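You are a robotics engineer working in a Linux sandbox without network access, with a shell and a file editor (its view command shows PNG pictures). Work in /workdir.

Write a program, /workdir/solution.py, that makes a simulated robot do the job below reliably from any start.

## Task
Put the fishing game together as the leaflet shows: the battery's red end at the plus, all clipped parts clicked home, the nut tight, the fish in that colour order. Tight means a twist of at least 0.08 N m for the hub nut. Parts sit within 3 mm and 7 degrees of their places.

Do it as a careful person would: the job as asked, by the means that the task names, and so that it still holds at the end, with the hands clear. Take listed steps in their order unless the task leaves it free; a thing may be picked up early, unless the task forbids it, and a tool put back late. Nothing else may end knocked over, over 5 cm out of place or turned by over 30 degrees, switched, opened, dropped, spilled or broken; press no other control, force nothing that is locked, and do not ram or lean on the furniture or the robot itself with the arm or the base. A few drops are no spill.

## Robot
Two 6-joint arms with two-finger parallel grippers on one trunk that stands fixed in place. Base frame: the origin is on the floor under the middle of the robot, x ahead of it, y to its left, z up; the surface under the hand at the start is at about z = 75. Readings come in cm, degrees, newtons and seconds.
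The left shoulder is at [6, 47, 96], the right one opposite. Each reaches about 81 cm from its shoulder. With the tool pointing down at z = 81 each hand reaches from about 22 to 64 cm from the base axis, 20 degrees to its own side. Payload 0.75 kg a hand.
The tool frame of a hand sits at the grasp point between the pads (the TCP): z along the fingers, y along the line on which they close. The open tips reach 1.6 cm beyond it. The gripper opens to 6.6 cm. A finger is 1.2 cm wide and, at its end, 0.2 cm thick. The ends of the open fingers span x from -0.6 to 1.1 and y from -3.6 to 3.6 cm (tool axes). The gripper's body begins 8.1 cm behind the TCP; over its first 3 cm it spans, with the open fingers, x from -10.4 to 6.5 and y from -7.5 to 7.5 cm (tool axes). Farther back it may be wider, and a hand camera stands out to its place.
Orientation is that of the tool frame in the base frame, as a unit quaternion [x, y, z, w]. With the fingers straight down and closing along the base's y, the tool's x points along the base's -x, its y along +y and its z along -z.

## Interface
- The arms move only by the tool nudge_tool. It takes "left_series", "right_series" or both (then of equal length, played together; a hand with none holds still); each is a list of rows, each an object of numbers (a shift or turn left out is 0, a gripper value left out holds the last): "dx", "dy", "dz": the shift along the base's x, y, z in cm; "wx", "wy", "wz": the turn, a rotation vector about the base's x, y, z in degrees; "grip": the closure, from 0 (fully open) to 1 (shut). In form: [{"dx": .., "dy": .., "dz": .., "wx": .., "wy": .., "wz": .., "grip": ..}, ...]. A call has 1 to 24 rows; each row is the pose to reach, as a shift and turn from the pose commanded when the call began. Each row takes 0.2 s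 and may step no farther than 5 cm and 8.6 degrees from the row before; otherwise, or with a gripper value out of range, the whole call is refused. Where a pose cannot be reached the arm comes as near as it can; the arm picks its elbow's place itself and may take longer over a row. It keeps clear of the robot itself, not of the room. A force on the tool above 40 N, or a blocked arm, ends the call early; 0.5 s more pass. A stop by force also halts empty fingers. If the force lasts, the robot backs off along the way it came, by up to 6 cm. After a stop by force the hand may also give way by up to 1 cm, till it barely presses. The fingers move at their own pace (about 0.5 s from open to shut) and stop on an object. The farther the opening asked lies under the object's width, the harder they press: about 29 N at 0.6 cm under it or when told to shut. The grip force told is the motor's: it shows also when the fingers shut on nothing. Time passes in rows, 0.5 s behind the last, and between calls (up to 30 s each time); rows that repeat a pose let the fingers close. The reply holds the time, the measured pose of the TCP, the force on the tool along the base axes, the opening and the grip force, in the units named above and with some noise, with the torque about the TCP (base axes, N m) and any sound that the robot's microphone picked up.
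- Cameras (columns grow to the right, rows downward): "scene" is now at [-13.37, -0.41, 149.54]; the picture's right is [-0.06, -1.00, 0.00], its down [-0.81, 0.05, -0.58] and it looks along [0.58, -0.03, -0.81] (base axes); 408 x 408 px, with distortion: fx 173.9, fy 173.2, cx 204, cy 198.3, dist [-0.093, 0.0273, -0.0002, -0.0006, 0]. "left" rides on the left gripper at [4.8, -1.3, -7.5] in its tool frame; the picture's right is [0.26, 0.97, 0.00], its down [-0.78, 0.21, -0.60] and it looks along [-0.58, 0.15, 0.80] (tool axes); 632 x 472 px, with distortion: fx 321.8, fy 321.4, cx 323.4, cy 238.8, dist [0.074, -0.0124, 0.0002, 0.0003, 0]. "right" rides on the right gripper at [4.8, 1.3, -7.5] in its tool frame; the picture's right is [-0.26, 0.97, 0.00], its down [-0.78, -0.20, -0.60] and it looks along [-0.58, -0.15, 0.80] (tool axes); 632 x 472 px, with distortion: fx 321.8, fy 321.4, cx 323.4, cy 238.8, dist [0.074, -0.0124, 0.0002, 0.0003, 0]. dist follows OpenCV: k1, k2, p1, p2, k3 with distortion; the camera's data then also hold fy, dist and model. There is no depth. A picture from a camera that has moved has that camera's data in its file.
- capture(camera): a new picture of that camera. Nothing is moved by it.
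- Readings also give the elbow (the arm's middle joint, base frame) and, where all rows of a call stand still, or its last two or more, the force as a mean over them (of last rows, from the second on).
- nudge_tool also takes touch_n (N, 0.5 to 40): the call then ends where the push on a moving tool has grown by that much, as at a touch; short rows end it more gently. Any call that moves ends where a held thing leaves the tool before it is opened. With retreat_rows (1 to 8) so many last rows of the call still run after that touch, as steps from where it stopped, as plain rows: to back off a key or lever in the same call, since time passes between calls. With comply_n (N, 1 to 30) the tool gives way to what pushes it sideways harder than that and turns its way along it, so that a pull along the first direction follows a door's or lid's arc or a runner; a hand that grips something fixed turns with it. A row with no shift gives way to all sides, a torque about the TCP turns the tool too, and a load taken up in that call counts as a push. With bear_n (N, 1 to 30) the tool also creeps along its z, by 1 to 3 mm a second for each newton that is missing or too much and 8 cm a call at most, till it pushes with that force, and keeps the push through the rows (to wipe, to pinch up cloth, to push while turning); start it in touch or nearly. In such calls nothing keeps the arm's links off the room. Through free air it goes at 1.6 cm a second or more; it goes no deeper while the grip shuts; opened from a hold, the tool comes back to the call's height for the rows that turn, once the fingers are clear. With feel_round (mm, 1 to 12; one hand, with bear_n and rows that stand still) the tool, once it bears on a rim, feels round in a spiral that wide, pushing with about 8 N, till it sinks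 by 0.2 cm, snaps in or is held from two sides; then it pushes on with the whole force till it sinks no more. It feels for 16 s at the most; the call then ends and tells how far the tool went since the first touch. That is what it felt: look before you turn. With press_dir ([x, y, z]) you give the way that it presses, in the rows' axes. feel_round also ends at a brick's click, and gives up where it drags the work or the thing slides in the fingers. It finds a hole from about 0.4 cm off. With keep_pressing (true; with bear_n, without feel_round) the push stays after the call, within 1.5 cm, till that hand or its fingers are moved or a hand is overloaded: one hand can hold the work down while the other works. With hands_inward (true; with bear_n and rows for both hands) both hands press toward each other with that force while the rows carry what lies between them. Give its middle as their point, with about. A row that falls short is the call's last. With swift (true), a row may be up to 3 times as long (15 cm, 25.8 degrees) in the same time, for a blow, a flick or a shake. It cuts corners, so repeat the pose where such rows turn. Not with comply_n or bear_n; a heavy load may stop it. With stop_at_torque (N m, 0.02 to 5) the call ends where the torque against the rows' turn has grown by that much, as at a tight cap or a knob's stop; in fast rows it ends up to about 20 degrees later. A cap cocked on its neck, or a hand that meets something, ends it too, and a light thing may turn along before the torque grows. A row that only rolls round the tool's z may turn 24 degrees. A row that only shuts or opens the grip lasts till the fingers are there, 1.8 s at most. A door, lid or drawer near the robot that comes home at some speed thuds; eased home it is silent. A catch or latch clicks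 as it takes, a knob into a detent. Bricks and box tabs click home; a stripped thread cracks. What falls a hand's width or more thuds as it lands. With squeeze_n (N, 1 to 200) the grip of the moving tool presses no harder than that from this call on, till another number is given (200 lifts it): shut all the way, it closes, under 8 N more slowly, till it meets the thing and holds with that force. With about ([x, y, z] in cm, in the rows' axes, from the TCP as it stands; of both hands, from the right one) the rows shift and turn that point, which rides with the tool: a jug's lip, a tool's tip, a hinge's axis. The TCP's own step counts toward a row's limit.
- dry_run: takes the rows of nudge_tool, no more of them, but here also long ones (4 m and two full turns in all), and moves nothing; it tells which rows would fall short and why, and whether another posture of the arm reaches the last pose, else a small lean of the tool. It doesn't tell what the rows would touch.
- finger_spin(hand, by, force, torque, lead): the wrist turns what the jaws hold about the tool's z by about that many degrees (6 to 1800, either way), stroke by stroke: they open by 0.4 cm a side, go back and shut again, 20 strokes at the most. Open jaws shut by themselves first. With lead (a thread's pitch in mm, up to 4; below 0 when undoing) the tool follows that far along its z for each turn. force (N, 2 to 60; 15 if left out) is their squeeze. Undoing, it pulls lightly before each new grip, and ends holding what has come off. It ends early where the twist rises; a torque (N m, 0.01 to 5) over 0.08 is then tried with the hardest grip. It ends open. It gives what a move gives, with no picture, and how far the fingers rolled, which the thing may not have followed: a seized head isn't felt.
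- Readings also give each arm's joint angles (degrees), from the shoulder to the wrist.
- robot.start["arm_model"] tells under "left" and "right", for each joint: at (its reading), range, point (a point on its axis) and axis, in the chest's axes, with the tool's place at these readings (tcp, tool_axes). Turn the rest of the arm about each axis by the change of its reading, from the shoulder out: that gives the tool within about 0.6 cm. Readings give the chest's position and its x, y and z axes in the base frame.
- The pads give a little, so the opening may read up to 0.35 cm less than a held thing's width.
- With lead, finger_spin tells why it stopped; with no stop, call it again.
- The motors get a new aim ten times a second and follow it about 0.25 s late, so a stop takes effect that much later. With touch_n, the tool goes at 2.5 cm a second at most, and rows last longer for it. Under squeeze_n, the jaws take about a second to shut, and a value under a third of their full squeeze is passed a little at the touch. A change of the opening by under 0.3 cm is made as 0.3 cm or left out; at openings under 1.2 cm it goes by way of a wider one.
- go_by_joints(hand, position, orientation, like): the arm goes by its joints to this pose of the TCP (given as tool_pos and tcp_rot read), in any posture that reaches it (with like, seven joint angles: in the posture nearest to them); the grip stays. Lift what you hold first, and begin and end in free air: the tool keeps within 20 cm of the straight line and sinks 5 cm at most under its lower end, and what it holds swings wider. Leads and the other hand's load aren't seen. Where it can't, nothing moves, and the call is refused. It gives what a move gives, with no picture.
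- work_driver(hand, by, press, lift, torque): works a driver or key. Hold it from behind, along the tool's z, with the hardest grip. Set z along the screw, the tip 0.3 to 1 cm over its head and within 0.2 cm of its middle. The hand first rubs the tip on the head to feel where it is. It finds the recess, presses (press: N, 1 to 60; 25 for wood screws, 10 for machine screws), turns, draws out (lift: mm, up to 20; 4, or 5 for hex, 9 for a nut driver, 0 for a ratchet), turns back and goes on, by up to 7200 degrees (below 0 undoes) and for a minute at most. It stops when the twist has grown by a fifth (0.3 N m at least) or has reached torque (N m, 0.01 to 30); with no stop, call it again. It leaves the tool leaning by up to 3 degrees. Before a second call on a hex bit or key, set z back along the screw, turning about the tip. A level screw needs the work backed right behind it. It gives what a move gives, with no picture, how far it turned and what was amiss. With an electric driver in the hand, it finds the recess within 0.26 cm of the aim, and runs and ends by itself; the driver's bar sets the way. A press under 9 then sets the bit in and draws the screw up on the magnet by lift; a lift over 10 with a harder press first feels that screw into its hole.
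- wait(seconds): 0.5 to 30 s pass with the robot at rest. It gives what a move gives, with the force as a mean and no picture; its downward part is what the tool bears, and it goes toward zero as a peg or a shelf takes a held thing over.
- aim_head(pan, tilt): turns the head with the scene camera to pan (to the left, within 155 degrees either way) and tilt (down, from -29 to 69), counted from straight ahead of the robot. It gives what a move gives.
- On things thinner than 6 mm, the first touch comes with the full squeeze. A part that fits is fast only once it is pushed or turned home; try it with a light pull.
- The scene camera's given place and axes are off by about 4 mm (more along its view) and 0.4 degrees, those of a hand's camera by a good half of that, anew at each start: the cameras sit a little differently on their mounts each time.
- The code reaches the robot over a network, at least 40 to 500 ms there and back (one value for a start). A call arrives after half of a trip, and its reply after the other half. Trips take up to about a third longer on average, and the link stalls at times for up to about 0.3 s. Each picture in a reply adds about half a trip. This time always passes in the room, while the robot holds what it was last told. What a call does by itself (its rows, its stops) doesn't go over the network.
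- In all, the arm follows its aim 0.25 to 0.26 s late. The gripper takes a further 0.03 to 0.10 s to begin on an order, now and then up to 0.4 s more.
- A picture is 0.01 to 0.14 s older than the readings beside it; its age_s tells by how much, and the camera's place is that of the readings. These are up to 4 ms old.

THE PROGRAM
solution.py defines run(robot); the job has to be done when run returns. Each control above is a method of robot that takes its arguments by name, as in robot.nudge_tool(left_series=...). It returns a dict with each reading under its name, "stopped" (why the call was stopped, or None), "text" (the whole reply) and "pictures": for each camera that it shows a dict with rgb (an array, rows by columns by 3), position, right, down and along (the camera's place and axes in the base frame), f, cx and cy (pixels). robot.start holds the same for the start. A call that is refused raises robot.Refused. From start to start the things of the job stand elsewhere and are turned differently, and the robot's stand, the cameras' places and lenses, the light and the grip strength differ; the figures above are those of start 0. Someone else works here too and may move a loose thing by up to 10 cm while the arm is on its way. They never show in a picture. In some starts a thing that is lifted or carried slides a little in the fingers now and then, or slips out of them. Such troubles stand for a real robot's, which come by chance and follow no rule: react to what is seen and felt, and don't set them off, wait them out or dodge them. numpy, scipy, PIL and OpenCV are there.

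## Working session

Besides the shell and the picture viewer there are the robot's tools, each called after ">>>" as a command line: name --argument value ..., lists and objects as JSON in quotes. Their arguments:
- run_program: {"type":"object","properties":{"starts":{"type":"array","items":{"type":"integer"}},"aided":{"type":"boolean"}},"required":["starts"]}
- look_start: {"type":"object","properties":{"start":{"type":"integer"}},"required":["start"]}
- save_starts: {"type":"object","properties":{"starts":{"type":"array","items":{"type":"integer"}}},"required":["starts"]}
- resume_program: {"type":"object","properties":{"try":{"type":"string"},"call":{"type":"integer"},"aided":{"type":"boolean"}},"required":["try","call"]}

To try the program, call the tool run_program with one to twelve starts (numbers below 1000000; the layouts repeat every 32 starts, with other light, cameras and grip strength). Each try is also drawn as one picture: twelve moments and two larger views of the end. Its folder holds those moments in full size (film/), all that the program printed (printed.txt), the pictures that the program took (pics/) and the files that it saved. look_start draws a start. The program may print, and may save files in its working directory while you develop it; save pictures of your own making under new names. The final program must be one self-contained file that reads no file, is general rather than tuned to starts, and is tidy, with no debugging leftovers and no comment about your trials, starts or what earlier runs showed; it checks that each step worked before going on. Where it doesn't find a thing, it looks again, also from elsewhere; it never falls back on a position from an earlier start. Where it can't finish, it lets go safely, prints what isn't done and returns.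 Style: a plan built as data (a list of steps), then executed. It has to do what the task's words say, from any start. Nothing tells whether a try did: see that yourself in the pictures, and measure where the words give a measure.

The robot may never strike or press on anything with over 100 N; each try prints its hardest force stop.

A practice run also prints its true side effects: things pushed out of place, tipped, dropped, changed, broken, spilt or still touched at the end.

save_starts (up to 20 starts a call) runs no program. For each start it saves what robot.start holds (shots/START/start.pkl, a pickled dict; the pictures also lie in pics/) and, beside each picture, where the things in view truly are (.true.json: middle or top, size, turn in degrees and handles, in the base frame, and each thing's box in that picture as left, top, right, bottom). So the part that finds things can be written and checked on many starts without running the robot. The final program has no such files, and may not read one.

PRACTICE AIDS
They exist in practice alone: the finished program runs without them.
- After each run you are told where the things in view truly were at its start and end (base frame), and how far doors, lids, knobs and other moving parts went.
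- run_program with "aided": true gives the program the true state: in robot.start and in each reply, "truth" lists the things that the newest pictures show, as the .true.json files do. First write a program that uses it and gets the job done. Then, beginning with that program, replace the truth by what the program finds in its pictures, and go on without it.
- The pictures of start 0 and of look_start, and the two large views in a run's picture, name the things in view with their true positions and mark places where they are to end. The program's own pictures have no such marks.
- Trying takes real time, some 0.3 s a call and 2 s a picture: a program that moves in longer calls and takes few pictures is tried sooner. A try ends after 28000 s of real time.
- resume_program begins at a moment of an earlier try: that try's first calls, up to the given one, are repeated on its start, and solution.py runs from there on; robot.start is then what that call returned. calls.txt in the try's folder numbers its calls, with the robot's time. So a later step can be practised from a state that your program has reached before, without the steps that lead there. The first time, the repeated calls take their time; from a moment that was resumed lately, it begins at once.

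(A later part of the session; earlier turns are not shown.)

```bash
cd /workdir; cat src/g_job.py
```

```text
# ---------------------------------------------------------------- taking and carrying

FIXTURE = Shape(BASE.solids + FITTINGS.solids, spacing=.2)
FINGERTIPS = np.array([.35, 0, 1.6])
# How far a held part may be from where it is thought to be (in tool axes), sitting firm or having slid.
SITTING = ((leeway([.15, .04, .06], [2, 5, 2]), (16, 8, 4, 3)), (leeway([.4, .06, .5], [4, 20, 4]), (30, 16, 8, 4, 3)))


class Hands(Bench):
    """Taking parts, looking at them and setting them down."""

    def refit(self, part, views, spread):
        """Fit a part anew where it is thought to be, or a little way off."""
        shape, others = part.kind.shape, self.around(part)
        near, far = (fit_pose(shape, part.where, views, spread, reaches, others) for reaches in ((14, 7, 4, 3), (36, 16, 7, 4, 3)))
        fit = far if far.score > near.score + .06 else near
        share = fill(shape, fit.where, views, others)
        print('  refit', part.kind.name, round(near.score, 2), round(far.score, 2), round(share, 2), (fit.where - part.where)[:3, 3].round(2), fit.where[:3, 3].round(2), round(part.kind.unlikeness(fit.where, part.where) / DEG), DEBUG('refit', views[0], [(shape, fit.where)], part), file=LOG)
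        if fit.score < .24 or fit.score * share < .14:
            raise Trouble(f'the {part.kind.name} is not where it should be')
        part.where = fit.where

    def take(self, part, leg):
        """Grip the part and lift it."""
        arm, out, planned = leg.arm, way_out(leg.tool), part.where
        self.make_way(arm)
        terrain = self.terrain(part)
        play = next((p for p in (1, .7) if terrain.hand_room(leg.tool, opened(leg.width, p), 1) > TIP_ROOM), .4)
        arm.travel(arm.angles_for(shifted(leg.tool, 4 * out)), self.terrain(), opening=opened(leg.width, play))
        upright = part.kind.round and abs(planned[2, 2]) > .99
        self.refit(part, [arm.picture()], leeway([.4, .4, .04], [1, 1, .1 if upright else 6]))
        tool = part.where @ inverse(planned) @ leg.tool
        arm.glide(shifted(tool, 2 * out))
        arm.inch(tool, PAD, out, free=False)
        for _ in range(2):
            if norm(arm.miss(tool, PAD) * [1, 1, 1.3]) > .27:
                print('  off part', arm.miss(tool, PAD).round(2), arm.reply[arm.name + '_force'], file=LOG)
                arm.inch(shifted(tool, .6 * out), PAD, out)
                arm.inch(tool, PAD, out, free=False)
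        if arm.miss(tool, PAD) @ out < -.5:
            raise Trouble(f'the fingers do not get down round the {part.kind.name}')
        arm.grip(0, squeeze_n=200)
        print('  at part', arm.miss(tool, PAD).round(2), 'width', arm.opening, file=LOG)
        if not .7 * leg.width < arm.opening < leg.width + .45:
            arm.grip(opened(leg.width, play))
            raise Trouble(f'the fingers have not got the {part.kind.name}')
        arm.held = inverse(arm.tool) @ part.where
        arm.held[1, 3] -= (arm.held @ inverse(part.where) @ tool @ np.r_[PAD, 1])[1]
        arm.load, arm.width = part, leg.width
        arm.glide(shifted(arm.tool, 2.5 * out))

    def inspect(self, arm):
        """Look where the base is and how the part sits in the hand."""
        view, part = arm.picture(), arm.load
        part.where = arm.tool @ arm.held
        base = fit_pose(FIXTURE, np.eye(4), [view], leeway([.15, .15, .01], [.02, .02, .3]), (12, 6, 3),
                        [other.body for other in self.parts if norm(other.place[:2]) < 16], 500)
        if base.score > .35 and norm(part.place[:2]) < 14:
            for each in self.arms:
                each.follow_base(base.where)
            arm.place(view)
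        shape, tool, others = part.kind.shape, arm.tool, self.around(part)
        axes = np.kron(np.eye(2), tool[:3, :3])
        firm, slid = (fit_pose(shape, tool @ arm.held, [view], axes @ spread @ axes.T, reaches, others)
                      for spread, reaches in SITTING)
        fit = slid if slid.score > firm.score + .06 else firm
        print('  in hand', round(firm.score, 2), round(slid.score, 2), (twist_of(inverse(tool) @ fit.where @ inverse(arm.held) @ pose(PAD)) / [1, 1, 1, DEG, DEG, DEG] - np.r_[PAD, 0, 0, 0]).round(2), 'base', round(base.score, 2), (carry(base.where, part.place[None])[0] - part.place)[:2].round(2), fit.where[:3, 3].round(2), DEBUG('in hand', view, [(shape, fit.where), (FIXTURE, np.eye(4))], part), file=LOG)
        if fit.score < .2:
            raise Trouble(f'the {part.kind.name} has turned in the fingers')
        part.where, arm.held = fit.where, inverse(tool) @ fit.where
        return view

    def aligned(self, arm, tool, goal):
        """The tool pose near this one that puts the held part at the goal."""
        where = tool @ arm.held
        twist = swing(where[:3, 2], goal[:3, 2]) if arm.load.kind.round else turn_vector(goal[:3, :3] @ where[:3, :3].T)
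        return pose(goal[:3, 3], turn(twist) @ where[:3, :3]) @ inverse(arm.held)

    def holding(self, arm, goal, terrain):
        """The cost of having the held part at a pose, and the tool pose for it."""
        grip = Grips(inverse(arm.held)[None], np.array([arm.width]), 0)
        costs, tools = holds([arm], arm.load.kind, grip, goal, terrain, .25, -.25)
        return costs[0], tools[0]

    def bring(self, arm, goal, height):
        """Carry the part to this height over its goal. Returns the tool pose that would put it there."""
        terrain = self.terrain(arm.load)
        cost, tool = self.holding(arm, goal, terrain)
        if np.isinf(cost):
            raise Trouble(f'the {arm.load.kind.name} sits badly in the fingers')
        arm.travel(arm.angles_for(shifted(tool, height * Z)), terrain, carry(arm.held, arm.load.kind.points))
        return tool

    def let_go(self, arm):
        arm.relax()
        part, arm.load = arm.load, None
        part.where = arm.tool @ arm.held
        arm.grip(opened(arm.width, .3))
        arm.glide(shifted(arm.tool, 4 * way_out(arm.tool)))

    def set_down(self, arm, stop):
        part, tool = arm.load, self.bring(arm, stop, 2.3)
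        self.inspect(arm)
        tool = self.aligned(arm, tool, stop)
        arm.glide(shifted(tool, .8 * Z))
        arm.inch(shifted(tool, -.15 * Z), arm.held[:3, 3], free=False)
        self.let_go(arm)
        part.where = pose(np.r_[part.place[:2], stop[2, 3]], stop[:3, :3])
        self.refit(part, [arm.picture()], leeway([.4, .4, .04], [3, 3, 6]))

    def fetch(self, part, goal):
        """Take the part in a grip that suits its goal, setting it down on the way if need be."""
        for _ in range(5):
            leg = choose_leg(self.arms, part, goal, self.terrain(part))
            self.take(part, leg)
            if leg.stop is None:
                return leg.arm
            self.set_down(leg.arm, leg.stop)
        raise Trouble(f'the {part.kind.name} does not come to lie as needed')

    def unload(self, arm):
        """Empty the hand after a trouble and lift it clear. True if the part that it held is at a known place."""
        part, known = arm.load, False
        try:
            if part:
                arm.grip(0)
                if part.clicked or arm.opening < .5 * arm.width:
                    self.let_go(arm)
                else:
                    arm.glide(shifted(arm.tool, 3 * Z))
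                    terrain = self.terrain(part)
                    here = arm.tool @ arm.held
                    stops = list(stopovers(part.kind, terrain)) or [here]
                    self.set_down(arm, min(stops, key=lambda stop: self.holding(arm, stop, terrain)[0]))
                    known = True
        except Trouble as trouble:
            print(f'{trouble}; putting it down as it is')
            if arm.load:
                self.put_down_anyhow(arm)
        arm.glide(arm.tool_at(arm.raised(arm.angles, 4)))
        return known

    def put_down_anyhow(self, arm):
        """Lower a part whose seat in the hand is not known onto a free place, till it touches, and open."""
        terrain = self.terrain(arm.load)
        spots = [stop[:3, 3] for stop in stopovers(arm.load.kind, terrain)]
        if spots:
            spot = min(spots, key=lambda spot: norm(spot - arm.tool[:3, 3]) + norm(spot - arm.frame[:3, 3]))
            spot = np.r_[spot[:2], terrain.height(spot)]
            rotation = tool_rotation(arm.bearing(spot), -15 * DEG)
            tool = pose(spot + .8 * Z - rotation @ PAD, rotation)
            arm.travel(arm.angles_for(shifted(tool, 5 * Z)), terrain, carry(arm.held, arm.load.kind.points))
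            arm.glide(tool, .3, touch_n=8)
        self.let_go(arm)


# ---------------------------------------------------------------- putting together

OFFSETS = np.stack(np.meshgrid(*[np.arange(-.5, .51, .025)] * 2, [0], indexing='ij'), -1)[:, :, 0]
CLIP_FORCES = 13, 21, 28
NUT_LEAD, NUT_TRAVEL, NUT_TWIST = .1, 2160, .1
STEERING = 3 * DEG


class Job(Hands):
    """The actions of the plan."""

    def placed(self, name):
        return next(part for part in self.parts if part.placed and part.kind.name == name)

    def goal_of(self, step, steering=0):
        """Where the step's part belongs. The fish's places turn with the turntable; steering turns them back."""
        if not step.turning:
            return step.goal
        yaw = turn_vector(self.placed('turntable').where[:3, :3])[2]
        return spun(step.goal, Z * (yaw - np.clip(yaw, -steering, steering)), SPINDLE)

    def choose(self, step, attempt):
        """A part for the step: one that is on the game already, or else the loose ones in turn, the handiest first."""
        kind, goal = KINDS[step.part], self.goal_of(step)
        if not any(part.kind is kind and not part.placed for part in self.parts):
            self.take_stock([kind])
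        loose = [part for part in self.parts if part.kind is kind and not part.placed]
        if not loose:
            raise Lost(f'no {kind.name} is to be found')
        nearest = min(loose, key=lambda part: norm(part.place - goal[:3, 3]))
        if len(loose) == 1 or norm(nearest.place - goal[:3, 3]) < 5:
            return nearest
        loose.sort(key=lambda part: holds(self.arms, kind, kind.grips, part.where, self.terrain(part), .4)[0].min()
                   + kind.unlikeness(part.where, goal) - 9 * (part.place[2] > 4.6))
        return loose[attempt // 2 % len(loose)]

    def feel_in(self, arm, tool, rim, offset):
        """Lower the held part onto the rim of its opening and rub it along till it sinks. Returns where it was tried."""
        middle = arm.held[:3, 3]
        outward = heading(np.array(arm.bearing(tool[:3, 3])))
        arm.approach(shifted(tool, offset - .04 * outward + (rim + .3) * Z), middle)
        arm.inch(shifted(tool, offset - .04 * outward + (rim - .5) * Z), middle, free=False)
        tried = [-arm.miss(tool, middle)]
        if tried[0][2] > rim - .22 and arm.reply[arm.name + '_force'][2] < 4.5:
            arm.send([arm.aim + 3 * arm.bend(arm.angles, middle)])
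            tried.append(-arm.miss(tool, middle))
        way = -np.sign((tried[-1] - offset) @ outward)
        for _ in range(7 * (rim > .2)):
            if tried[-1][2] < rim - .22:
                break
            if way * (tried[-1] - offset) @ outward > .13:
                if np.ptp(np.array(tried) @ outward) > .3:
                    break
                way = -way
            arm.rub(.14 * way * outward, middle)
            tried.append(-arm.miss(tool, middle))
        print('  TAP', offset[:2].round(2), 'rim', rim, ' '.join(f'({t @ outward:.2f} {np.cross(outward, t)[2]:.2f} {t[2]:.2f})' for t in tried), arm.reply[arm.name + '_force'], file=LOG)
        return tried

    def insert(self, arm, step, forces):
        """Feel the held part into its opening and push it home."""
        part, pushes = arm.load, 0
        tool = self.bring(arm, self.goal_of(step), step.rim + 1.8)
        chances = np.exp(-.5 * (norm(OFFSETS) / .06) ** 2) + .04 * np.exp(-.5 * (norm(OFFSETS) / .18) ** 2)
        for _ in range(8):
            view = self.inspect(arm)
            if step.turning:
                self.follow_turntable([view])
            tool, middle = self.aligned(arm, tool, self.goal_of(step)), arm.held[:3, 3]
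            offset = OFFSETS.reshape(-1, 3)[cv2.GaussianBlur(chances, (0, 0), 2).argmax()]
            tried = self.feel_in(arm, tool, step.rim, offset)
            if tried[-1][2] < step.rim - .22 or step.rim < .2 or part.clicked:
                pushes += 1
                if step.turning:
                    arm.inch(self.aligned(arm, tool, self.goal_of(step, STEERING)), middle, free=False)
                for force in forces:
                    if not part.clicked:
                        arm.press(shifted(tool, -arm.miss(tool, middle) * [1, 1, 0]), force, middle)
                        print('  PRESS', force, -arm.miss(tool, middle).round(2), part.clicked, arm.reply[arm.name + '_force'], file=LOG)
                arm.relax()
                if part.clicked or -arm.miss(tool, middle)[2] < (.3 if step.rim > .5 else .15):
                    return
            for spot in tried:
                chances *= 1 - .6 * np.exp(-(norm((OFFSETS - spot) * [1, 1, 0]) / .08) ** 4)
            arm.glide(shifted(tool, (step.rim + 1.7) * Z))
            if pushes == 3:
                break
        raise Trouble(f'the {part.kind.name} does not go in')

    def thumb(self, part):
        """Push a part that sits in its clips home with the shut fingers."""
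        point = carry(part.where @ part.kind.grips.tools[0], PAD[None])[0]
        point[2] = Terrain([part.body]).height(point, 1)
        rotations = tool_rotation(*np.meshgrid(np.arange(0, 360, 15) * DEG, np.arange(0, 46, 15) * DEG)).reshape(-1, 3, 3)
        tools = pose(point - rotations @ FINGERTIPS, rotations)
        costs = np.array([strain(arm, tools) for arm in self.arms]) + (angle_between(tools[:, :3, 2], -Z) / .3) ** 2
        costs[:, self.terrain(part).hand_room(tools, 0) < 0] = np.inf
        which, best = np.unravel_index(costs.argmin(), costs.shape)
        arm, tool = self.arms[which], tools[best]
        self.make_way(arm)
        arm.travel(arm.angles_for(shifted(tool, 3 * Z)), self.terrain(), opening=0)
        arm.approach(shifted(tool, .3 * Z), FINGERTIPS)
        for force in (*CLIP_FORCES, 33):
            if not part.clicked:
                arm.press(shifted(tool, -.1 * Z), force, FINGERTIPS)
                print('  THUMB', force, -arm.miss(tool, FINGERTIPS).round(2), part.clicked, arm.reply[arm.name + '_force'], file=LOG)
        arm.relax()
        arm.glide(shifted(arm.tool, 4 * Z), opening=4)

    def confirm(self, part, goal, views):
        """See that the part is at its place."""
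        part.where = goal
        self.refit(part, views, leeway([.3, .3, .1], [2, 2, 5]))
        if not part.sits(goal):
            raise Trouble(f'the {part.kind.name} does not sit at its place')

    def clip_in(self, step, part):
        """Push a part into its clips till it clicks."""
        if not part.clicked:
            arm = self.fetch(part, step.goal)
            self.insert(arm, step, CLIP_FORCES)
            self.let_go(arm)
        if not part.clicked:
            self.confirm(part, step.goal, [arm.picture()])
            self.thumb(part)
        if not part.clicked:
            raise Trouble(f'the {part.kind.name} has not clicked home')
        part.where = step.goal
        DEBUG('clipped', self, part)

    def set_in(self, step, part):
        """Put a part onto the spindle or into its hole, where it rests by its weight."""
        if not part.sits(self.goal_of(step)):
            arm = self.fetch(part, self.goal_of(step))
            self.insert(arm, step, [] if step.turning else [4])
            self.let_go(arm)
            views = [arm.picture()]
            if step.turning:
                self.follow_turntable(views)
            self.confirm(part, self.goal_of(step), views)

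    def follow_turntable(self, views, twins=ITSELF):
        """Fit the turntable anew: it may have turned on its spindle."""
        part = self.placed('turntable')
        fit = max((fit_pose(TURNTABLE, part.where @ twin, views, leeway([.06, .06, .02], [.1, .1, 3]), (12, 6, 3),
                            self.around(part)) for twin in twins), key=lambda fit: fit.score)
        print('  turntable', round(fit.score, 2), fit.where[:3, 3].round(2), round(np.arctan2(fit.where[1, 0], fit.where[0, 0]) / DEG, 1), file=LOG)
        if fit.score > .3:
            part.where = fit.where if len(twins) == 1 else part.kind.plain(fit.where)

    def stroke(self, nut):
        """The arm that can turn the nut farthest in one grip, its tool poses clockwise, and where it holds the nut."""
        terrain, best = self.terrain(nut), (0, None)
        for arm, lean in itertools.product(self.arms, (0, 15, -15, 25, -25, 35, -35, 45, -45)):
            rotations = tool_rotation(np.arange(720, 0, -6) * DEG, lean * DEG)
            point = PAD * [lean != 0, 1, 1]
            tools = pose(nut.place + .3 * Z - rotations @ point, rotations)
            angles = arm.angles_for(tools)
            free = (strain(arm, tools) < 1.2) & (terrain.hand_room(tools, 4, 1) > .3)
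            breaks = np.flatnonzero(np.r_[True, ~free[1:] | ~free[:-1] | (abs(np.diff(angles, axis=0)).max(1) > .3), True])
            first = np.diff(breaks).argmax()
            span = 6 * (breaks[first + 1] - breaks[first] - 1)
            if span > 40 and span / (50 + abs(lean)) > best[0]:
                best = span / (50 + abs(lean)), (arm, tools[breaks[first]:breaks[first + 1]], point)
        if best[1] is None:
            raise Lost('no arm can turn the nut')
        print('  stroke', best[1][0].name, len(best[1][1]) * 6 - 6, 'tilt', round(angle_between(best[1][1][0][:3, 2], -Z) / DEG), file=LOG)
        return best[1]

    def tighten(self, step, nut):
        """Run the nut down stroke by stroke, till it holds against the fingers in a fresh grip too."""
        nut.where = pose(np.r_[SPINDLE[:2], nut.place[2]])
        arm, stroke, point = self.stroke(nut)
        self.make_way(arm)
        arm.travel(arm.angles_for(shifted(stroke[0], 2.5 * Z)), self.terrain(), opening=4)
        arm.follow(arm.angles_for(shifted(stroke[:8], 2.5 * Z)))
        at, turned, resisted, friction = 0, 0, 0, arm.twist()
        print(' friction', friction, file=LOG)
        for count in itertools.count():
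            if turned > NUT_TRAVEL + 720 or count > 70:
                raise Trouble('the nut does not get tight')
            tools = shifted(stroke, (max(nut.place[2] - NUT_LEAD * turned / 360, step.goal[2, 3]) - nut.place[2]) * Z)
            if at > len(tools) - 5:
                arm.follow(arm.angles_for(shifted(tools[at::-1], .6 * Z)))
                at = 0
            elif at == 0:
                arm.glide(shifted(tools[0], .6 * Z))
            for _ in range(3):
                if norm(arm.miss(tools[at], point) * [1, 1, .5]) > .12:
                    arm.inch(tools[at], point)
            arm.grip(0, squeeze_n=22 if resisted else 16)
            print('  grip', arm.miss(tools[at], point).round(2), arm.opening, arm.reply[arm.name + '_grasp_force'], end='', file=LOG)
            if not 2.1 < arm.opening < 2.9:
                arm.grip(4)
                raise Trouble('the fingers have not got the nut')
            rows = 4 if resisted else min(max((NUT_TRAVEL - 150 - turned) // 6, 7), len(tools) - 1 - at)
            path = arm.angles_for(shifted(tools[at + 1:at + rows + 1], np.outer(np.arange(rows) * -6 * NUT_LEAD / 360, Z)))
            arrived = arm.follow(path, free=False, extra=(3 * (turned < 360)) * np.array([arm.bend(q, point) for q in path]),
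                                 **({} if resisted else {'stop_at_torque': .13}))
            reached = at + norm(gap(tools[at:at + rows + 1], arm.tool)[:, 3:]).argmin()
            at, turned = reached, turned + 6 * (reached - at)
            twist = arm.twist() - friction
            resisted = resisted + 1 if twist > NUT_TWIST or not arrived and not resisted else 0
            print('  turned', turned, arm.miss(tools[at], point).round(2), arm.opening, 'twist', round(twist, 2), resisted, arm.reply[arm.name + '_force'], arm.reply['time'], arm.reply.get('heard', ''), file=LOG)
            arm.grip(4)
            if resisted == 2:
                break
        arm.glide(shifted(arm.tool, 4 * Z))
        self.confirm(nut, step.goal, [arm.picture()])
        self.follow_turntable(self.look_round(nut.place - 2 * Z, 22), KINDS['turntable'].marks.twins)

    def carry_out(self, step):
        """Do one step; after a trouble, empty the hands, look for the part anew and try again."""
        for attempt in range(7):
            part = self.placed(step.part) if step.action is Job.tighten else self.choose(step, attempt)
            for arm in self.arms:
                arm.work = part
            print('=====', step.part, attempt, self.arms[0].reply['time'], self.arms[1].reply['time'], file=LOG)
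            try:
                step.action(self, step, part)
                part.placed = part.placed or step
                return
            except Lost:
                raise
            except Trouble as trouble:
                print(f'{trouble}; trying again')
                print('TROUBLE', trouble, file=LOG)
                known = [self.unload(arm) for arm in self.arms if abs(arm.angles - PARKED).max() > 3 * DEG]
                if not any(known) and not part.clicked and not part.placed:
                    self.parts.remove(part)
                    self.take_stock([part.kind], part.place)
        raise Lost(f'the {step.part} could not be fitted')

    def review(self):
        """Look over the finished game. Returns the steps of the parts that are no longer seen at their places."""
        views = self.look_round(SPINDLE + 6 * Z, 24)
        self.follow_turntable(views)
        undone = []
        for part in [part for part in self.parts if part.placed and part.placed.turning]:
            try:
                self.confirm(part, self.goal_of(part.placed), views)
            except Trouble as trouble:
                print(f'{trouble}; looking for it')
                print('TROUBLE review', trouble, file=LOG)
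                undone.append(part.placed)
                self.parts.remove(part)
        if undone:
            self.take_stock(self.missing(), SPINDLE)
        return undone

    def withdraw(self):
        for arm in self.arms:
            try:
                if arm.load:
                    self.unload(arm)
                self.park(arm)
            except Trouble as trouble:
                print(trouble)


# ---------------------------------------------------------------- the plan

# rim: how far above its goal the part first meets its opening. turning: the goal turns with the turntable.
Step = namedtuple('Step', 'action part goal rim turning', defaults=(0, False))
PLAN = [
    Step(Job.clip_in, 'battery', pose((0, -11, 2.98), turn(90 * DEG * Y)), .1),
    Step(Job.clip_in, 'motor', pose((0, -6.8, 3.38)), .33),
    Step(Job.clip_in, 'cog', pose((0, -5.36, 4.42)), .9),
    Step(Job.clip_in, 'housing', pose((0, -8.82, 4.42)), .1),
    Step(Job.set_in, 'turntable', pose(SPINDLE + 4.95 * Z), 4.05),
    Step(Job.set_in, 'nut', pose(SPINDLE + 7.7 * Z), .6),
    Step(Job.tighten, 'nut', pose(SPINDLE + 7.1 * Z)),
    *[Step(Job.set_in, f'{colour} fish', pose(SPINDLE + hole + 5.6 * Z), 1.2, True)
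      for hole, colour in zip(POND_HOLES, ('red', 'yellow', 'white') * 3)],
    *[Step(Job.clip_in, 'rod', pose((x, -1.05, 4.6), turn(-90 * DEG * X)), .1) for x in (9.2, -9.2)],
]


def run(robot):
    job, left = None, list(PLAN)
    try:
        job = Job(robot, [KINDS[step.part] for step in PLAN if step.action is not Job.tighten])
        job.take_stock(job.wanted)
        for _ in range(3):
            while left:
                job.carry_out(left[0])
                left.pop(0)
            left = job.review()
            if not left:
                return print('The fishing game is put together.')
        raise Lost('some parts are not seen at their places')
    except Trouble as trouble:
        print(f'Stopped: {trouble}. Not done:', ', '.join(f'{step.part} ({step.action.__name__})' for step in left))
    finally:
        if job:
            job.withdraw()
        DEBUG('end', job)
```

```bash
cd /workdir; cat dev_run.py snap.py sm.py tools.py ed.py build.py
```

```text
"""development wrapper: logs, overlays and the truth (never fed to the program)"""
import os,sys,pickle,time,re,traceback
os.environ['OPENBLAS_NUM_THREADS']='1'
import rec,tools,lib
from lib import *
from tools import overlay,grid,OFFS,TRUE
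NAME={v:k for k,v in TRUE.items()}
ORIG=dict(picture=lib.Arm.picture,sightings=lib.sightings,fetch=lib.Hands.fetch,refit=lib.Hands.refit)
def run(robot,body=None):
    s=int(re.search(r'start(\d+)',os.getcwd())[1]); lib.LOG=open('log.txt' if not isinstance(robot,rec.Replay) else 'relog.txt','w',buffering=1); robot=rec.Recorder(robot,'rec.pkl' if not isinstance(robot,rec.Replay) else '/dev/null'); ims=[]; labs=[]; S={'o':None}
    def truth(): return robot.last.get('truth') or []
    def org():
        for t in truth():
            if t['name']=='game base': S['o']=np.r_[t['centre'][:2],75]
        return S['o'] if S['o'] is not None else tools.origin(s) if s%32 in OFFS else np.zeros(3)
    def near(name,p):
        T=[(np.round(np.array(t['centre'])-org(),1),t.get('tilt')) for t in truth() if t['name']==NAME[name]]
        if not T: return ''
        c,t=min(T,key=lambda t:norm(t[0]-p)); return f'true {c.tolist()} t{t}'
    def debug(tag,*a):
        if tag in('refit','in hand'):
            v,bodies,part=a; ims.append(overlay(v,bodies,bodies[0][1][:3,3],max(3,bodies[0][0].radius*1.2),200)); labs.append(f'{len(ims)-1} {tag}')
            return f'#{len(ims)-1} '+near(part.kind.name,bodies[0][1][:3,3])
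        if tag=='closer':
            one,V=a
            for v in V: ims.append(overlay(v,[],one.place,max(3,one.kind.span),200)); labs.append(f'{len(ims)-1} closer')
        if tag=='stock':
            for p in a[0].parts:
                if not p.placed and (p.score<.45 or p.kind.name in FICKLE or abs(p.where[2,2])<.99 and p.kind.name not in('rod','battery')): print('  stock',p.kind.name,p.place.round(2),round(angle_between(p.where[:3,2],Z)/DEG),round(p.score,2),file=lib.LOG)
            print('  missing',[k.name for k in a[0].missing()],file=lib.LOG)
        if tag=='end' and a[0]:
            print('END',robot.time,file=lib.LOG)
    F=open('snap.pkl','wb'); J={}
    def vs(V): return [(v.n,v.where,np.array(v.tint),cv2.imencode('.png',v.open)[1]) for v in V]
    def ps(P): return [(p.kind.name,p.where,p.placed,p.clicked,p.score) for p in P]
    def snap(tag,**k): pickle.dump(dict(tag=tag,n=robot.n,time=robot.time,o=org(),**k),F); F.flush()
    O=ORIG
    def picture(self):
        v=O['picture'](self); v.n=getattr(robot._r,'n',robot.n) if isinstance(robot._r,rec.Replay) else robot.n; return v
    def sight(wanted,views,low,high,fixed,known,*a):
        snap('sight',wanted=[k.name for k in wanted],views=vs(views),low=low,high=high,known=ps(known)); return O['sightings'](wanted,views,low,high,fixed,known,*a)
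    def fetch(self,part,goal):
        snap('fetch',part=self.parts.index(part),goal=goal,parts=ps(self.parts),arms=[(a.errors,a.stand,a.angles) for a in self.arms]); return O['fetch'](self,part,goal)
    def refit(self,part,views,*a):
        snap('refit',part=self.parts.index(part),parts=ps(self.parts),views=vs(views),args=a); return O['refit'](self,part,views,*a)
    lib.Arm.picture,lib.sightings,lib.Hands.fetch,lib.Hands.refit=picture,sight,fetch,refit
    lib.DEBUG=debug; np.set_printoptions(precision=3,suppress=True,linewidth=200)
    try: (body or lib.run)(robot)
    except BaseException: traceback.print_exc(file=lib.LOG); raise
    finally:
        for k in range(0,len(ims),48): grid(ims[k:k+48],f'shots{k//48}.png',8,labels=labs[k:k+48])
"""offline access to what a dev run recorded"""
from tools import *
import rec
lib.LOG=sys.stdout; lib.DEBUG=lambda *a:''
class Run:
    def __init__(s,name):
        s.name=name; s.L=rec.load(name); s.S=rec.load(name,'snap.pkl')
    def of(s,tag): return [x for x in s.S if x['tag']==tag]
    def views(s,x):
        out=[]
        for n,where,tint,mask in x['views']:
            _,k,r=s.L[n]; v=View(rec.unpack(r)['pictures'][k['camera']],where,tint); v.open=cv2.imdecode(mask,0); v.n=n; out.append(v)
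        return out
    def parts(s,P):
        out=[]
        for name,where,placed,clicked,score in P:
            p=Part(KINDS[name],where,score); p.placed,p.clicked=placed,clicked; out.append(p)
        return out
    def truth(s,x):
        T={}
        for n in [v[0] for v in x.get('views',[])] or [x['n']]:
            for t in s.L[n][2].get('truth') or []:
                if t['name'] in TRUE: T[t['name'],tuple(np.round(t['centre']))]=(TRUE[t['name']],np.array(t['centre'])-x['o'],t['tilt'])
        return list(T.values())
    def job(s,x):
        class R:
            start=rec.unpack(s.L[0][2]); Refused=Trouble
            go_by_joints=staticmethod(lambda **k:s.L[0][2])
        j=Job(R,[KINDS[p[0]] for p in x['parts']]); j.parts=s.parts(x['parts'])
        for a,(e,stand,q) in zip(j.arms,x['arms']): a.stand=stand; a.set_errors(e); a.angles=q
        return j
FIXED=[(BOARD,np.eye(4)),(BASE,np.eye(4)),(FITTINGS,np.eye(4))]
"""sm.py RUNPREFIX : short summary of the logs"""
import sys,glob,re
for d in sorted(glob.glob(f'/workdir/runs/{sys.argv[1]}_start*'),key=lambda d:int(d.split('start')[-1])):
    try: L=open(d+'/log.txt').read().splitlines()
    except OSError: continue
    step='';out=[];taps=0;legs=0;t0=None
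    for i,l in enumerate(L):
        if l.startswith('====='):
            if taps>2: out.append(f'{step}: {taps} taps')
            step=re.match(r'===== (\D+) ',l)[1]; taps=0
            if t0 is None: t0=max(map(float,l.split()[-2:]))
        if 'TAP' in l: taps+=1
        if l.startswith('leg'): legs+=1
        if 'THUMB' in l and 'THUMB' not in L[i-1]: out.append(f'{step}: thumb')
        if 'TROUBLE' in l: out.append(f'[{i+1}] '+l[8:])
        if 'STOP' in l and 'torque' not in l and 'twist' not in l: out.append(f'[{i+1}] '+l.strip()[:90])
        if 'Traceback' in l: out.append('CRASH '+L[-1])
    tt=[l for l in L if l.startswith('  turntable')]; tw=[re.search(r'turned (\d+).*twist (\S+)',l).groups() for l in L if 'turned' in l and 'twist' in l]
    P=open(d+'/printed.txt').read().strip().splitlines() if glob.glob(d+'/printed.txt') else ['']
    print(d.split('/')[-1],'survey',t0,L[-1][:12],'legs',legs,'yaw',tt[-1].split()[-1] if tt else '','nut',tw[-2:],'|',(P or [''])[-1][:70]); 
    for o in out[:14]: print('    ',o)
import os
os.environ.setdefault('OPENBLAS_NUM_THREADS','1')
import pickle,sys,time
import lib
from lib import *
from mont import grid,plot
np.set_printoptions(precision=3,suppress=True,linewidth=170)
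def overlay(view,bodies,centre=None,half=None,out=400,others=(),most=2000,gamma=.65,rot=True):
    if centre is None: A=np.array([[1.,0,0],[0,1,0]]); size=view.size
    else:
        u=view.project(np.array(centre,float)); d=norm(np.array(centre)-view.where[:3,3]); s=out/(2*half*view.focal[0]/d); A=np.array([[s,0,out/2-s*u[0]],[0,s,out/2-s*u[1]]]); size=(out,out)
    im=cv2.warpAffine(view.image,A,size,flags=cv2.INTER_CUBIC); im=(im/255.)**gamma; im=np.ascontiguousarray((im/max(np.percentile(im,99.5),.3)).clip(0,1)*255).astype(np.uint8)
    for shape,where in bodies:
        o=view.outline(shape,where,others,most)
        for p in o.pixels@A[:,:2].T+A[:,2]: cv2.circle(im,(int(round(p[0])),int(round(p[1]))),0 if centre is None else 1,(255,0,255),-1)
    return im
def oldviews(idx=None):
    import kin
    V=pickle.load(open('/workdir/v/VB.pkl','rb')); MK=cv2.imread('/workdir/v/mask.png',0); MK={'left':MK[:,:632],'right':MK[:,632:]}; out=[]
    for h,p,C in (V if idx is None else [V[i] for i in idx]):
        v=View(p,C); v.open&=(cv2.remap(MK[h],straightening(*v.focal,*v.centre,tuple(p['dist']),v.size),None,0)>0).astype(np.uint8); v.hand=h; out.append(v)
    return out
def fit_shape(builder,p0,items,sig=.1,iters=4,reach=3,free=None,pose_sig=(.3,5)):
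    """items: list of [pose, views]; refines the parameters and the poses together"""
    from scipy.spatial import cKDTree
    p0=np.array(p0,float); p=p0.copy(); n=len(p); free=range(n) if free is None else free
    for it in range(iters):
        H=np.eye(n)/sig**2; g=(p0-p)/sig**2; res=[]
        for item in items:
            S=builder(p,*item[2:]); alt={k:builder(p+.02*np.eye(n)[k],*item[2:]) for k in free}
            item[0]=fit_pose(S,item[0],item[1],leeway(*pose_sig),(reach+2,reach,reach),most=600).where; J=[];r=[];w=[]
            for v in item[1]:
                o=v.outline(S,item[0],(),900)
                if len(o.points)<5: continue
                off,ev=v.search(o,reach); pull=ev*np.exp(-.5*(off/(reach/2))**2); k=pull.argmax(1); i=np.arange(len(k)); Jp=np.zeros((len(k),n))
                key=lambda q:np.c_[q.points*10,np.abs(q.across)*3]
                for j,A in alt.items():
                    a=v.outline(A,item[0],(),5000); d,m=cKDTree(key(a)).query(key(o)); dd=((a.pixels[m]-o.pixels)*a.across[m]).sum(1)*np.sign((a.across[m]*o.across).sum(1))/.02
                    Jp[:,j]=np.where((d<2)&(abs(dd)<1.6*v.focal[0]/norm(o.points-v.where[:3,3])),dd,0)
                J.append(np.c_[Jp,v.slopes(o,item[0][:3,3])]); r.append(off[i,k]); w.append(pull[i,k]*o.weights)
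            J,r,w=map(np.concatenate,(J,r,w)); A=(J.T*w)@J; b=(J.T*w)@r; A[n:,n:]+=np.linalg.inv(leeway(*pose_sig)); K=A[:n,n:]@np.linalg.inv(A[n:,n:])
            H+=A[:n,:n]-K@A[n:,:n]; g+=b[:n]-K@b[n:]; res.append(np.sqrt((w*r*r).sum()/w.sum()))
        p+=np.linalg.solve(H,g)
    print('p',p,'\n sd',np.sqrt(np.diag(np.linalg.inv(H))),'rms',np.round(res,2)); return p
OFFS={0:(0,0),11:(0,0),12:(0,0),1:(0,15),13:(0,15),2:(10,0),3:(15,-5),4:(10,5),7:(10,5),5:(5,10),6:(0,5),8:(10,10),17:(10,10),9:(5,5),14:(5,5),16:(5,5),19:(5,5),21:(5,5),10:(-5,0),15:(0,-5),18:(-5,10),20:(0,10)}
def origin(s): return np.array([41.3+OFFS[s%32][0],-5+OFFS[s%32][1],75])
def survey(s):
    b,T,scene=pickle.load(open(f'/workdir/v/S{s}.pkl','rb'))
    for v in b.views: v.image=cv2.imdecode(v.image,1); v.open=cv2.imdecode(v.open,0)
    b.fixed=[(BOARD,np.eye(4)),(BASE,np.eye(4)),(FITTINGS,np.eye(4))]
    for t in T: t['p']=np.array(t['centre'])-origin(s)
    if not hasattr(b.arms[0],'tint'):
        for a in b.arms: a.tint=np.zeros(3,np.float32)
        for v in b.views: v.tint=v.arm.tint
        for a in b.arms: b.find_tint(a,[v for v in b.views if v.arm is a])
    return b,T,scene
SURVEYS=[1,2,4,5,7,8,10,13,15,16,18,20]
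def ortho(views,x,y,z,hx,hy,res=.04,ruler=1):
    """median top view; image up = +x, left = +y"""
    xs=np.arange(x+hx,x-hx,-res); ys=np.arange(y+hy,y-hy,-res); out=[]
    for i in range(0,len(xs),40):
        P=np.stack(np.meshgrid(xs[i:i+40],ys,[z],indexing='ij'),-1)[:,:,0]; S=[np.full(P.shape,999,np.int16)]
        for v in views:
            u=v.project(P); m=v.shows(u)&(((P-v.where[:3,3])@v.where[:3,2])>3)
            if not m.any(): continue
            c=v.colours(u).astype(np.int16); c[~m]=999; S.append(c)
        S=np.sort(np.array(S),0); n=(S<999).sum(0); out.append(np.take_along_axis(S,(n//2)[None],0)[0])
    im=np.ascontiguousarray(np.concatenate(out).clip(0,255).astype(np.uint8))
    for a in np.arange(np.ceil((x-hx)/ruler)*ruler,x+hx,ruler):
        r=int(round((x+hx-a)/res)); cv2.line(im,(0,r),(6,r),(255,0,255)); cv2.putText(im,f'{a:g}',(8,r+3),0,.3,(255,0,255))
        for b_ in np.arange(np.ceil((y-hy)/ruler)*ruler,y+hy,ruler): cv2.circle(im,(int(round((y+hy-b_)/res)),r),0,(255,0,255))
    for a in np.arange(np.ceil((y-hy)/ruler)*ruler,y+hy,ruler):
        c=int(round((y+hy-a)/res)); cv2.line(im,(c,0),(c,6),(255,0,255)); cv2.putText(im,f'{a:g}',(c-8,16),0,.3,(255,0,255))
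    return im
TRUE={'pond turntable':'turntable','game battery':'battery','geared motor':'motor','drive cog':'cog','motor housing':'housing','hub nut':'nut','fishing rod':'rod','red fish':'red fish','yellow fish':'yellow fish','white fish':'white fish'}
def true_parts(b,T,search=True):
    """parts from the truth; tilted ones get their orientation by trying many against the views"""
    out=[]
    for t in T:
        if t['name'] not in TRUE: continue
        k=KINDS[TRUE[t['name']]]; V=sorted([v for v in b.views if v.shows(v.project(t['p'][None]))[0]],key=lambda v:norm(v.where[:3,3]-t['p']))[:5]
        Rs=[turn(Z*(t['yaw']+90)*DEG)]
        if k.name=='battery': Rs=[turn(Y*np.pi/2)]
        elif k.name=='rod': Rs=[turn(-X*np.pi/2)]
        elif t['tilt']:
            Rs=[turn(Z*a*DEG)@turn(Y*s*t['tilt']*DEG) for a in range(0,360,20) for s in ((1,) if k.round else (1,-1))]
        F=[fit_pose(k.shape,pose(t['p'],R),V,leeway(.1,10 if t['tilt'] else 2),(5,3),b.fixed if len(Rs)==1 else (),120) for R in Rs]
        f=max(F,key=lambda f:f.score); p=Part(k,f.where); p.score=f.score; p.t=t; p.V=V; out.append(p)
    return out
def goals():
    G={'battery':pose((0,-11,2.95),turn(Y*np.pi/2)),'motor':pose((0,-6.8,3.37)),'cog':pose((0,-5.36,4.45)),'housing':pose((0,-8.85,4.4)),'turntable':pose((0,3.8,4.9)),'nut':pose((0,3.8,7))}
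    L=list(G.items())+[(('red','yellow','white')[k%3]+' fish',pose(SPINDLE+POND_HOLES[k]+Z*5.6)) for k in range(9)]+[('rod',pose((x,-1.1,4.6),turn(-X*np.pi/2))) for x in (9.2,-9.2)]
    return L
def sub(p,*pairs):
    p='/workdir/src/'+p; s=open(p).read()
    for a,b in zip(pairs[::2],pairs[1::2]):
        assert s.count(a)==1,(s.count(a),a)
        s=s.replace(a,b)
    open(p,'w').write(s)
def between(p,a,b,new):
    p='/workdir/src/'+p; s=open(p).read(); i=s.index(a); j=s.index(b,i) if b else len(s)
    open(p,'w').write(s[:i]+new+s[j:])
import glob,sys
out=sys.argv[1] if len(sys.argv)>1 else 'lib.py'
open('/workdir/'+out,'w').write(''.join(open(f).read() for f in sorted(glob.glob('/workdir/src/*.py'))).rstrip()+'\n')
```

```bash
cd /workdir; sed -n 1,125p runs/032_start0/log.txt | cut -c1-260
```

```text
r 0.83; r 0.78; r 0.82; r 0.8; r 0.7; r 0.83; r 0.75; r 0.76; r 0.8; r 0.35; r 0.0; r 0.35; r 0.0; r 0.0; r 0.66; l 0.71; l 0.86; l 0.84; l 0.87; l 0.83; l 0.73; l 0.68; l 0.8; l 0.83; l 0.8; l 0.54; l 0.77; l 0.56; l 0.0; l 0.63; closer cog [-11.6  38.1   0.6
closer motor [  8.1 -36.6   1.7] 0.47 3 [('motor', [8.1, -36.6, 1.7], 0.49)]
closer nut [-16.5   6.2   1.4] 0.45 3 [('nut', [-16.5, 6.1, 1.4], 0.46)]
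  stock cog [-11.64  38.07   0.65] 1 0.54
  stock motor [  8.1  -36.63   1.75] 141 0.49
  stock nut [-16.51   6.14   1.38] 89 0.46
  missing []
===== battery 0 162.7 174.3
leg battery left cost 0.0 5.0 tilt 1 (array([-6. ,  4. ,  4.1]), array([1., 0., 0.]))
  refit battery 0.53 0.52 0.83 [ 0.01  0.01 -0.01] [-9.99 24.98  2.65] 0 #9 true [-10.0, 25.0, 2.6] t0
  at part [-0.07  0.13 -0.09] width 1.28
  in hand 0.56 0.52 [-0.08  0.02 -0.02  0.05 -0.79  0.87] base 0.53 [-0.01  0.  ] [-6.28  4.31  6.11] #10 true [-6.3, 4.3, 6.1] t3
  refit battery 0.59 0.59 0.91 [ 0.03 -0.13 -0.04] [-6.1   3.89  4.06] 2 #11 true [-6.2, 3.9, 4.1] t10
leg battery right cost 0.0 1.0 tilt 1 None
  refit battery 0.47 0.47 0.7 [-0.07 -0.03  0.02] [-6.17  3.86  4.08] 0 #12 true [-6.2, 3.9, 4.1] t10
  at part [-0.12 -0.04  0.17] width 1.28
  in hand 0.4 0.3 [ 0.02  0.01 -0.05 -0.01 -1.13  0.46] base 0.52 [ 0.04 -0.03] [  0.19 -11.09   4.82] #13 true [0.2, -11.1, 4.8] t9
  TAP [0. 0.] rim 0.1 (0.02 -0.03 -0.02) [-6.3, -6.4, 8.6]
===== motor 0 223.9 199.1
leg motor right cost 2.4 13.6 tilt 36 (array([ -6. , -10. ,   4.6]), array([ 0.9, -0.5,  0. ]))
  refit motor 0.6 0.6 0.88 [-0.04  0.06 -0.05] [  8.07 -36.57   1.69] 1 #14 true [8.1, -36.7, 1.7] t140
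  at part [-0.1  -0.01 -0.05] width 3.94
  in hand 0.56 0.57 [-0.04 -0.03  0.09 -1.28 -0.07 -1.13] base 0.68 [ 0.01 -0.01] [ -5.99 -10.01   6.93] #15 true [-6.1, -10.0, 7.0] t88
  refit motor 0.49 0.49 0.88 [-0.05  0.02 -0.05] [-6.   -9.95  4.5 ] 4 #16 true [-6.1, -10.0, 4.5] t90
leg motor right cost 2.5 5.8 tilt 47 (array([ 1. , -2. ,  4.8]), array([0., 0., 1.]))
  refit motor 0.59 0.58 0.61 [-0.12  0.04 -0.  ] [-6.12 -9.92  4.5 ] 2 #17 true [-6.1, -10.0, 4.5] t90
  at part [ 0.02  0.03 -0.12] width 3.89
  in hand 0.49 0.49 [-0.03 -0.02  0.11  0.64  1.44  0.37] base 0.48 [-0.03  0.1 ] [ 1.01 -2.16  7.  ] #18 true [1.0, -2.2, 7.1] t2
  refit motor 0.57 0.56 0.93 [ 0.1   0.05 -0.03] [ 1.08 -1.92  4.72] 1 #19 true [1.1, -1.9, 4.7] t0
leg motor right cost 0.0 0.0 tilt 1 None
  refit motor 0.57 0.54 0.9 [-0.03 -0.01  0.  ] [ 1.05 -1.93  4.72] 1 #20 true [1.1, -1.9, 4.7] t0
  at part [ 0.02 -0.03  0.03] width 2.09
  in hand 0.48 0.5 [ 0.04  0.03  0.   -1.78 -0.36 -0.19] base 0.55 [-0.01 -0.11] [-0.06 -6.66  5.53] #21 true [-0.1, -6.7, 5.6] t1
  TAP [0. 0.] rim 0.33 (-0.05 0.06 0.05) [-3.8, -4.8, 6.4]
  PRESS 13 [-0.13 -0.02  0.01] False [0.0, -0.7, 7.3]
  PRESS 21 [-0.15 -0.02 -0.01] False [4.2, 1.9, 13.4]
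  PRESS 28 [-0.08  0.05 -0.12] True [-0.3, -1.3, 28.5]
===== cog 0 313.8 199.1
leg cog left cost 2.0 2.8 tilt 29 None
  refit cog 0.02 0.02 0.0 [-0.07 -0.08  0.  ] [-11.71  37.99   0.65] 0 #22 true [-5.4, 38.7, 0.6] t0
TROUBLE the cog is not where it should be
closer cog [-2.5 39.   0.6] 0.54 3 [('cog', [-2.5, 39.0, 0.6], 0.58)]
  stock nut [-16.51   6.14   1.38] 89 0.46
  stock cog [-2.49 39.01  0.62] 1 0.58
  missing []
===== cog 1 320.5 347.3
leg cog left cost 1.7 2.8 tilt 29 None
  refit cog 0.57 0.57 0.82 [ 0.06 -0.    0.  ] [-2.43 39.01  0.62] 0 #26 true [-2.6, 39.0, 0.6] t0
  at part [-0.16 -0.01 -0.05] width 2.18
  in hand 0.37 0.36 [-0.01  0.02 -0.02  0.25 -1.03 -0.88] base 0.61 [-0.02  0.02] [-0.24 -5.53  7.08] #27 true [-0.3, -5.5, 7.1] t1
  TAP [0. 0.] rim 0.9 (0.00 0.04 0.39) [-3.7, 5.6, 2.2]
  PRESS 13 [ 0.1  -0.01  0.03] True [-0.1, 2.7, 18.6]
===== housing 0 320.5 376.6
leg housing right cost 1.6 0.2 tilt 10 None
  refit housing 0.73 0.73 0.96 [ 0.01 -0.    0.  ] [ -3.79 -28.96   2.47] 0 #28 true [-3.8, -29.0, 2.4] t0
  at part [0.04 0.08 0.  ] width 5.81
  in hand 0.72 0.71 [ 0.12  0.02 -0.01 -0.62  0.39  0.21] base 0.58 [-0.02  0.05] [ 0.06 -8.92  6.36] #29 true [0.0, -8.9, 6.3] t0
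  TAP [0. 0.] rim 0.1 (0.05 0.01 0.12) [-2.4, -2.1, 10.0]
  PRESS 13 [0.05 0.05 0.08] False [0.4, 1.0, 18.5]
  PRESS 21 [-0.01  0.02  0.06] False [-1.4, -0.6, 16.1]
  PRESS 28 [ 0.    0.04 -0.04] True [-1.6, -2.1, 31.5]
===== turntable 0 410.2 382.1
leg turntable left cost 0.1 0.2 tilt 10 None
  refit turntable 0.78 0.78 0.96 [ 0.08 -0.01 -0.01] [ 4.07 25.48  2.74] 0 #30 true [4.0, 25.5, 2.8] t0
  at part [0.16 0.04 0.15] width 3.04
  in hand 0.66 0.66 [ 0.03  0.02 -0.05  0.3   0.16 -0.06] base 0.27 [ 0.   -0.04] [-0.23  3.65 10.95] #31 true [-0.3, 3.7, 11.0] t0
  TAP [0. 0.] rim 4.05 (-0.14 0.01 3.53) [-5.7, 8.0, 0.1]
  PRESS 4 [0.01 0.06 0.02] False [-1.6, 2.5, 7.0]
  refit turntable 0.72 0.71 0.96 [0.03 0.05 0.05] [0.03 3.85 5.  ] 0 #32 true [-0.1, 3.9, 5.0] t0
===== nut 0 414.3 440.3
leg nut left cost 0.0 9.4 tilt 1 (array([-5. , 16. ,  2.7]), array([0.5, 0.9, 0. ]))
  refit nut 0.63 0.63 0.88 [0.01 0.02 0.01] [-16.5    6.16   1.39] 0 #33 true [-16.5, 6.2, 1.3] t90
  at part [ 0.03  0.12 -0.14] width 2.41
  in hand 0.56 0.61 [ 0.12  0.01  0.09 -0.01 -0.31  0.61] base 0.56 [ 0.03 -0.02] [-4.72 16.19  5.1 ] #34 true [-4.8, 16.2, 4.8] t89
  refit nut 0.6 0.6 0.72 [ 0.02 -0.04  0.01] [-4.9  15.85  2.68] 0 #35 true [-5.0, 15.9, 2.7] t90
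leg nut left cost 2.8 2.7 tilt 50 None
  refit nut 0.39 0.39 0.19 [ 0.05 -0.04  0.03] [-4.84 15.81  2.72] 0 #36 true [-5.0, 15.9, 2.7] t90
TROUBLE the nut is not where it should be
closer nut [-4.9 15.9  2.6] 0.55 3 [('nut', [-4.9, 15.9, 2.7], 0.59)]
  stock nut [-4.89 15.85  2.7 ] 89 0.59
  missing []
===== nut 1 414.3 490.5
leg nut left cost 2.7 2.7 tilt 49 None
  refit nut 0.38 0.38 0.19 [ 0.04 -0.03  0.01] [-4.84 15.82  2.71] 1 #40 true [-5.0, 15.9, 2.7] t90
TROUBLE the nut is not where it should be
closer nut [-4.9 15.9  2.7] 0.58 3 [('nut', [-4.9, 15.9, 2.7], 0.58)]
  stock nut [-4.91 15.86  2.67] 89 0.58
  missing []
===== nut 2 414.3 523.1
leg nut left cost 2.7 2.7 tilt 49 None
  refit nut 0.39 0.39 0.19 [ 0.04 -0.08  0.03] [-4.87 15.78  2.7 ] 1 #44 true [-5.0, 15.9, 2.7] t90
TROUBLE the nut is not where it should be
closer nut [-4.9 15.9  2.6] 0.59 3 [('nut', [-4.9, 15.9, 2.7], 0.59)]
  stock nut [-4.9  15.86  2.68] 89 0.59
  missing []
===== nut 3 414.3 554.8
leg nut left cost 2.7 2.7 tilt 49 None
  refit nut 0.39 0.39 0.19 [ 0.04 -0.04  0.03] [-4.86 15.83  2.7 ] 1 #48 true [-5.0, 15.9, 2.7] t90
TROUBLE the nut is not where it should be
closer nut [-4.9 15.8  2.6] 0.59 3 [('nut', [-4.9, 15.9, 2.7], 0.6)]
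  stock nut [-4.9  15.87  2.69] 89 0.6
  missing []
===== nut 4 414.3 586.7
leg nut left cost 2.7 2.7 tilt 49 None
  refit nut 0.38 0.38 0.2 [ 0.05 -0.04  0.  ] [-4.85 15.83  2.69] 1 #52 true [-5.0, 15.9, 2.7] t90
TROUBLE the nut is not where it should be
closer nut [-4.9 15.9  2.7] 0.59 3 [('nut', [-4.9, 15.9, 2.7], 0.61)]
  stock nut [-4.91 15.87  2.67] 89 0.61
  missing []
===== nut 5 414.3 618.4
leg nut left cost 2.7 2.7 tilt 49 None
  refit nut 0.4 0.4 0.18 [ 0.08 -0.06  0.02] [-4.83 15.81  2.7 ] 1 #56 true [-5.0, 15.9, 2.7] t90
TROUBLE the nut is not where it should be
closer nut [-4.9 15.9  2.6] 0.61 3 [('nut', [-4.9, 15.9, 2.7], 0.6)]
  stock nut [-4.91 15.87  2.69] 89 0.6
  missing []
===== nut 6 414.3 650.0
leg nut left cost 2.7 2.7 tilt 49 None
  refit nut 0.39 0.39 0.18 [ 0.07 -0.05  0.02] [-4.85 15.82  2.7 ] 1 #60 true [-5.0, 15.9, 2.7] t90
TROUBLE the nut is not where it should be
closer nut [-4.9 15.9  2.6] 0.58 3 [('nut', [-4.9, 15.9, 2.7], 0.57)]
  stock nut [-4.91 15.87  2.7 ] 89 0.57
  missing []
END 686.8
```

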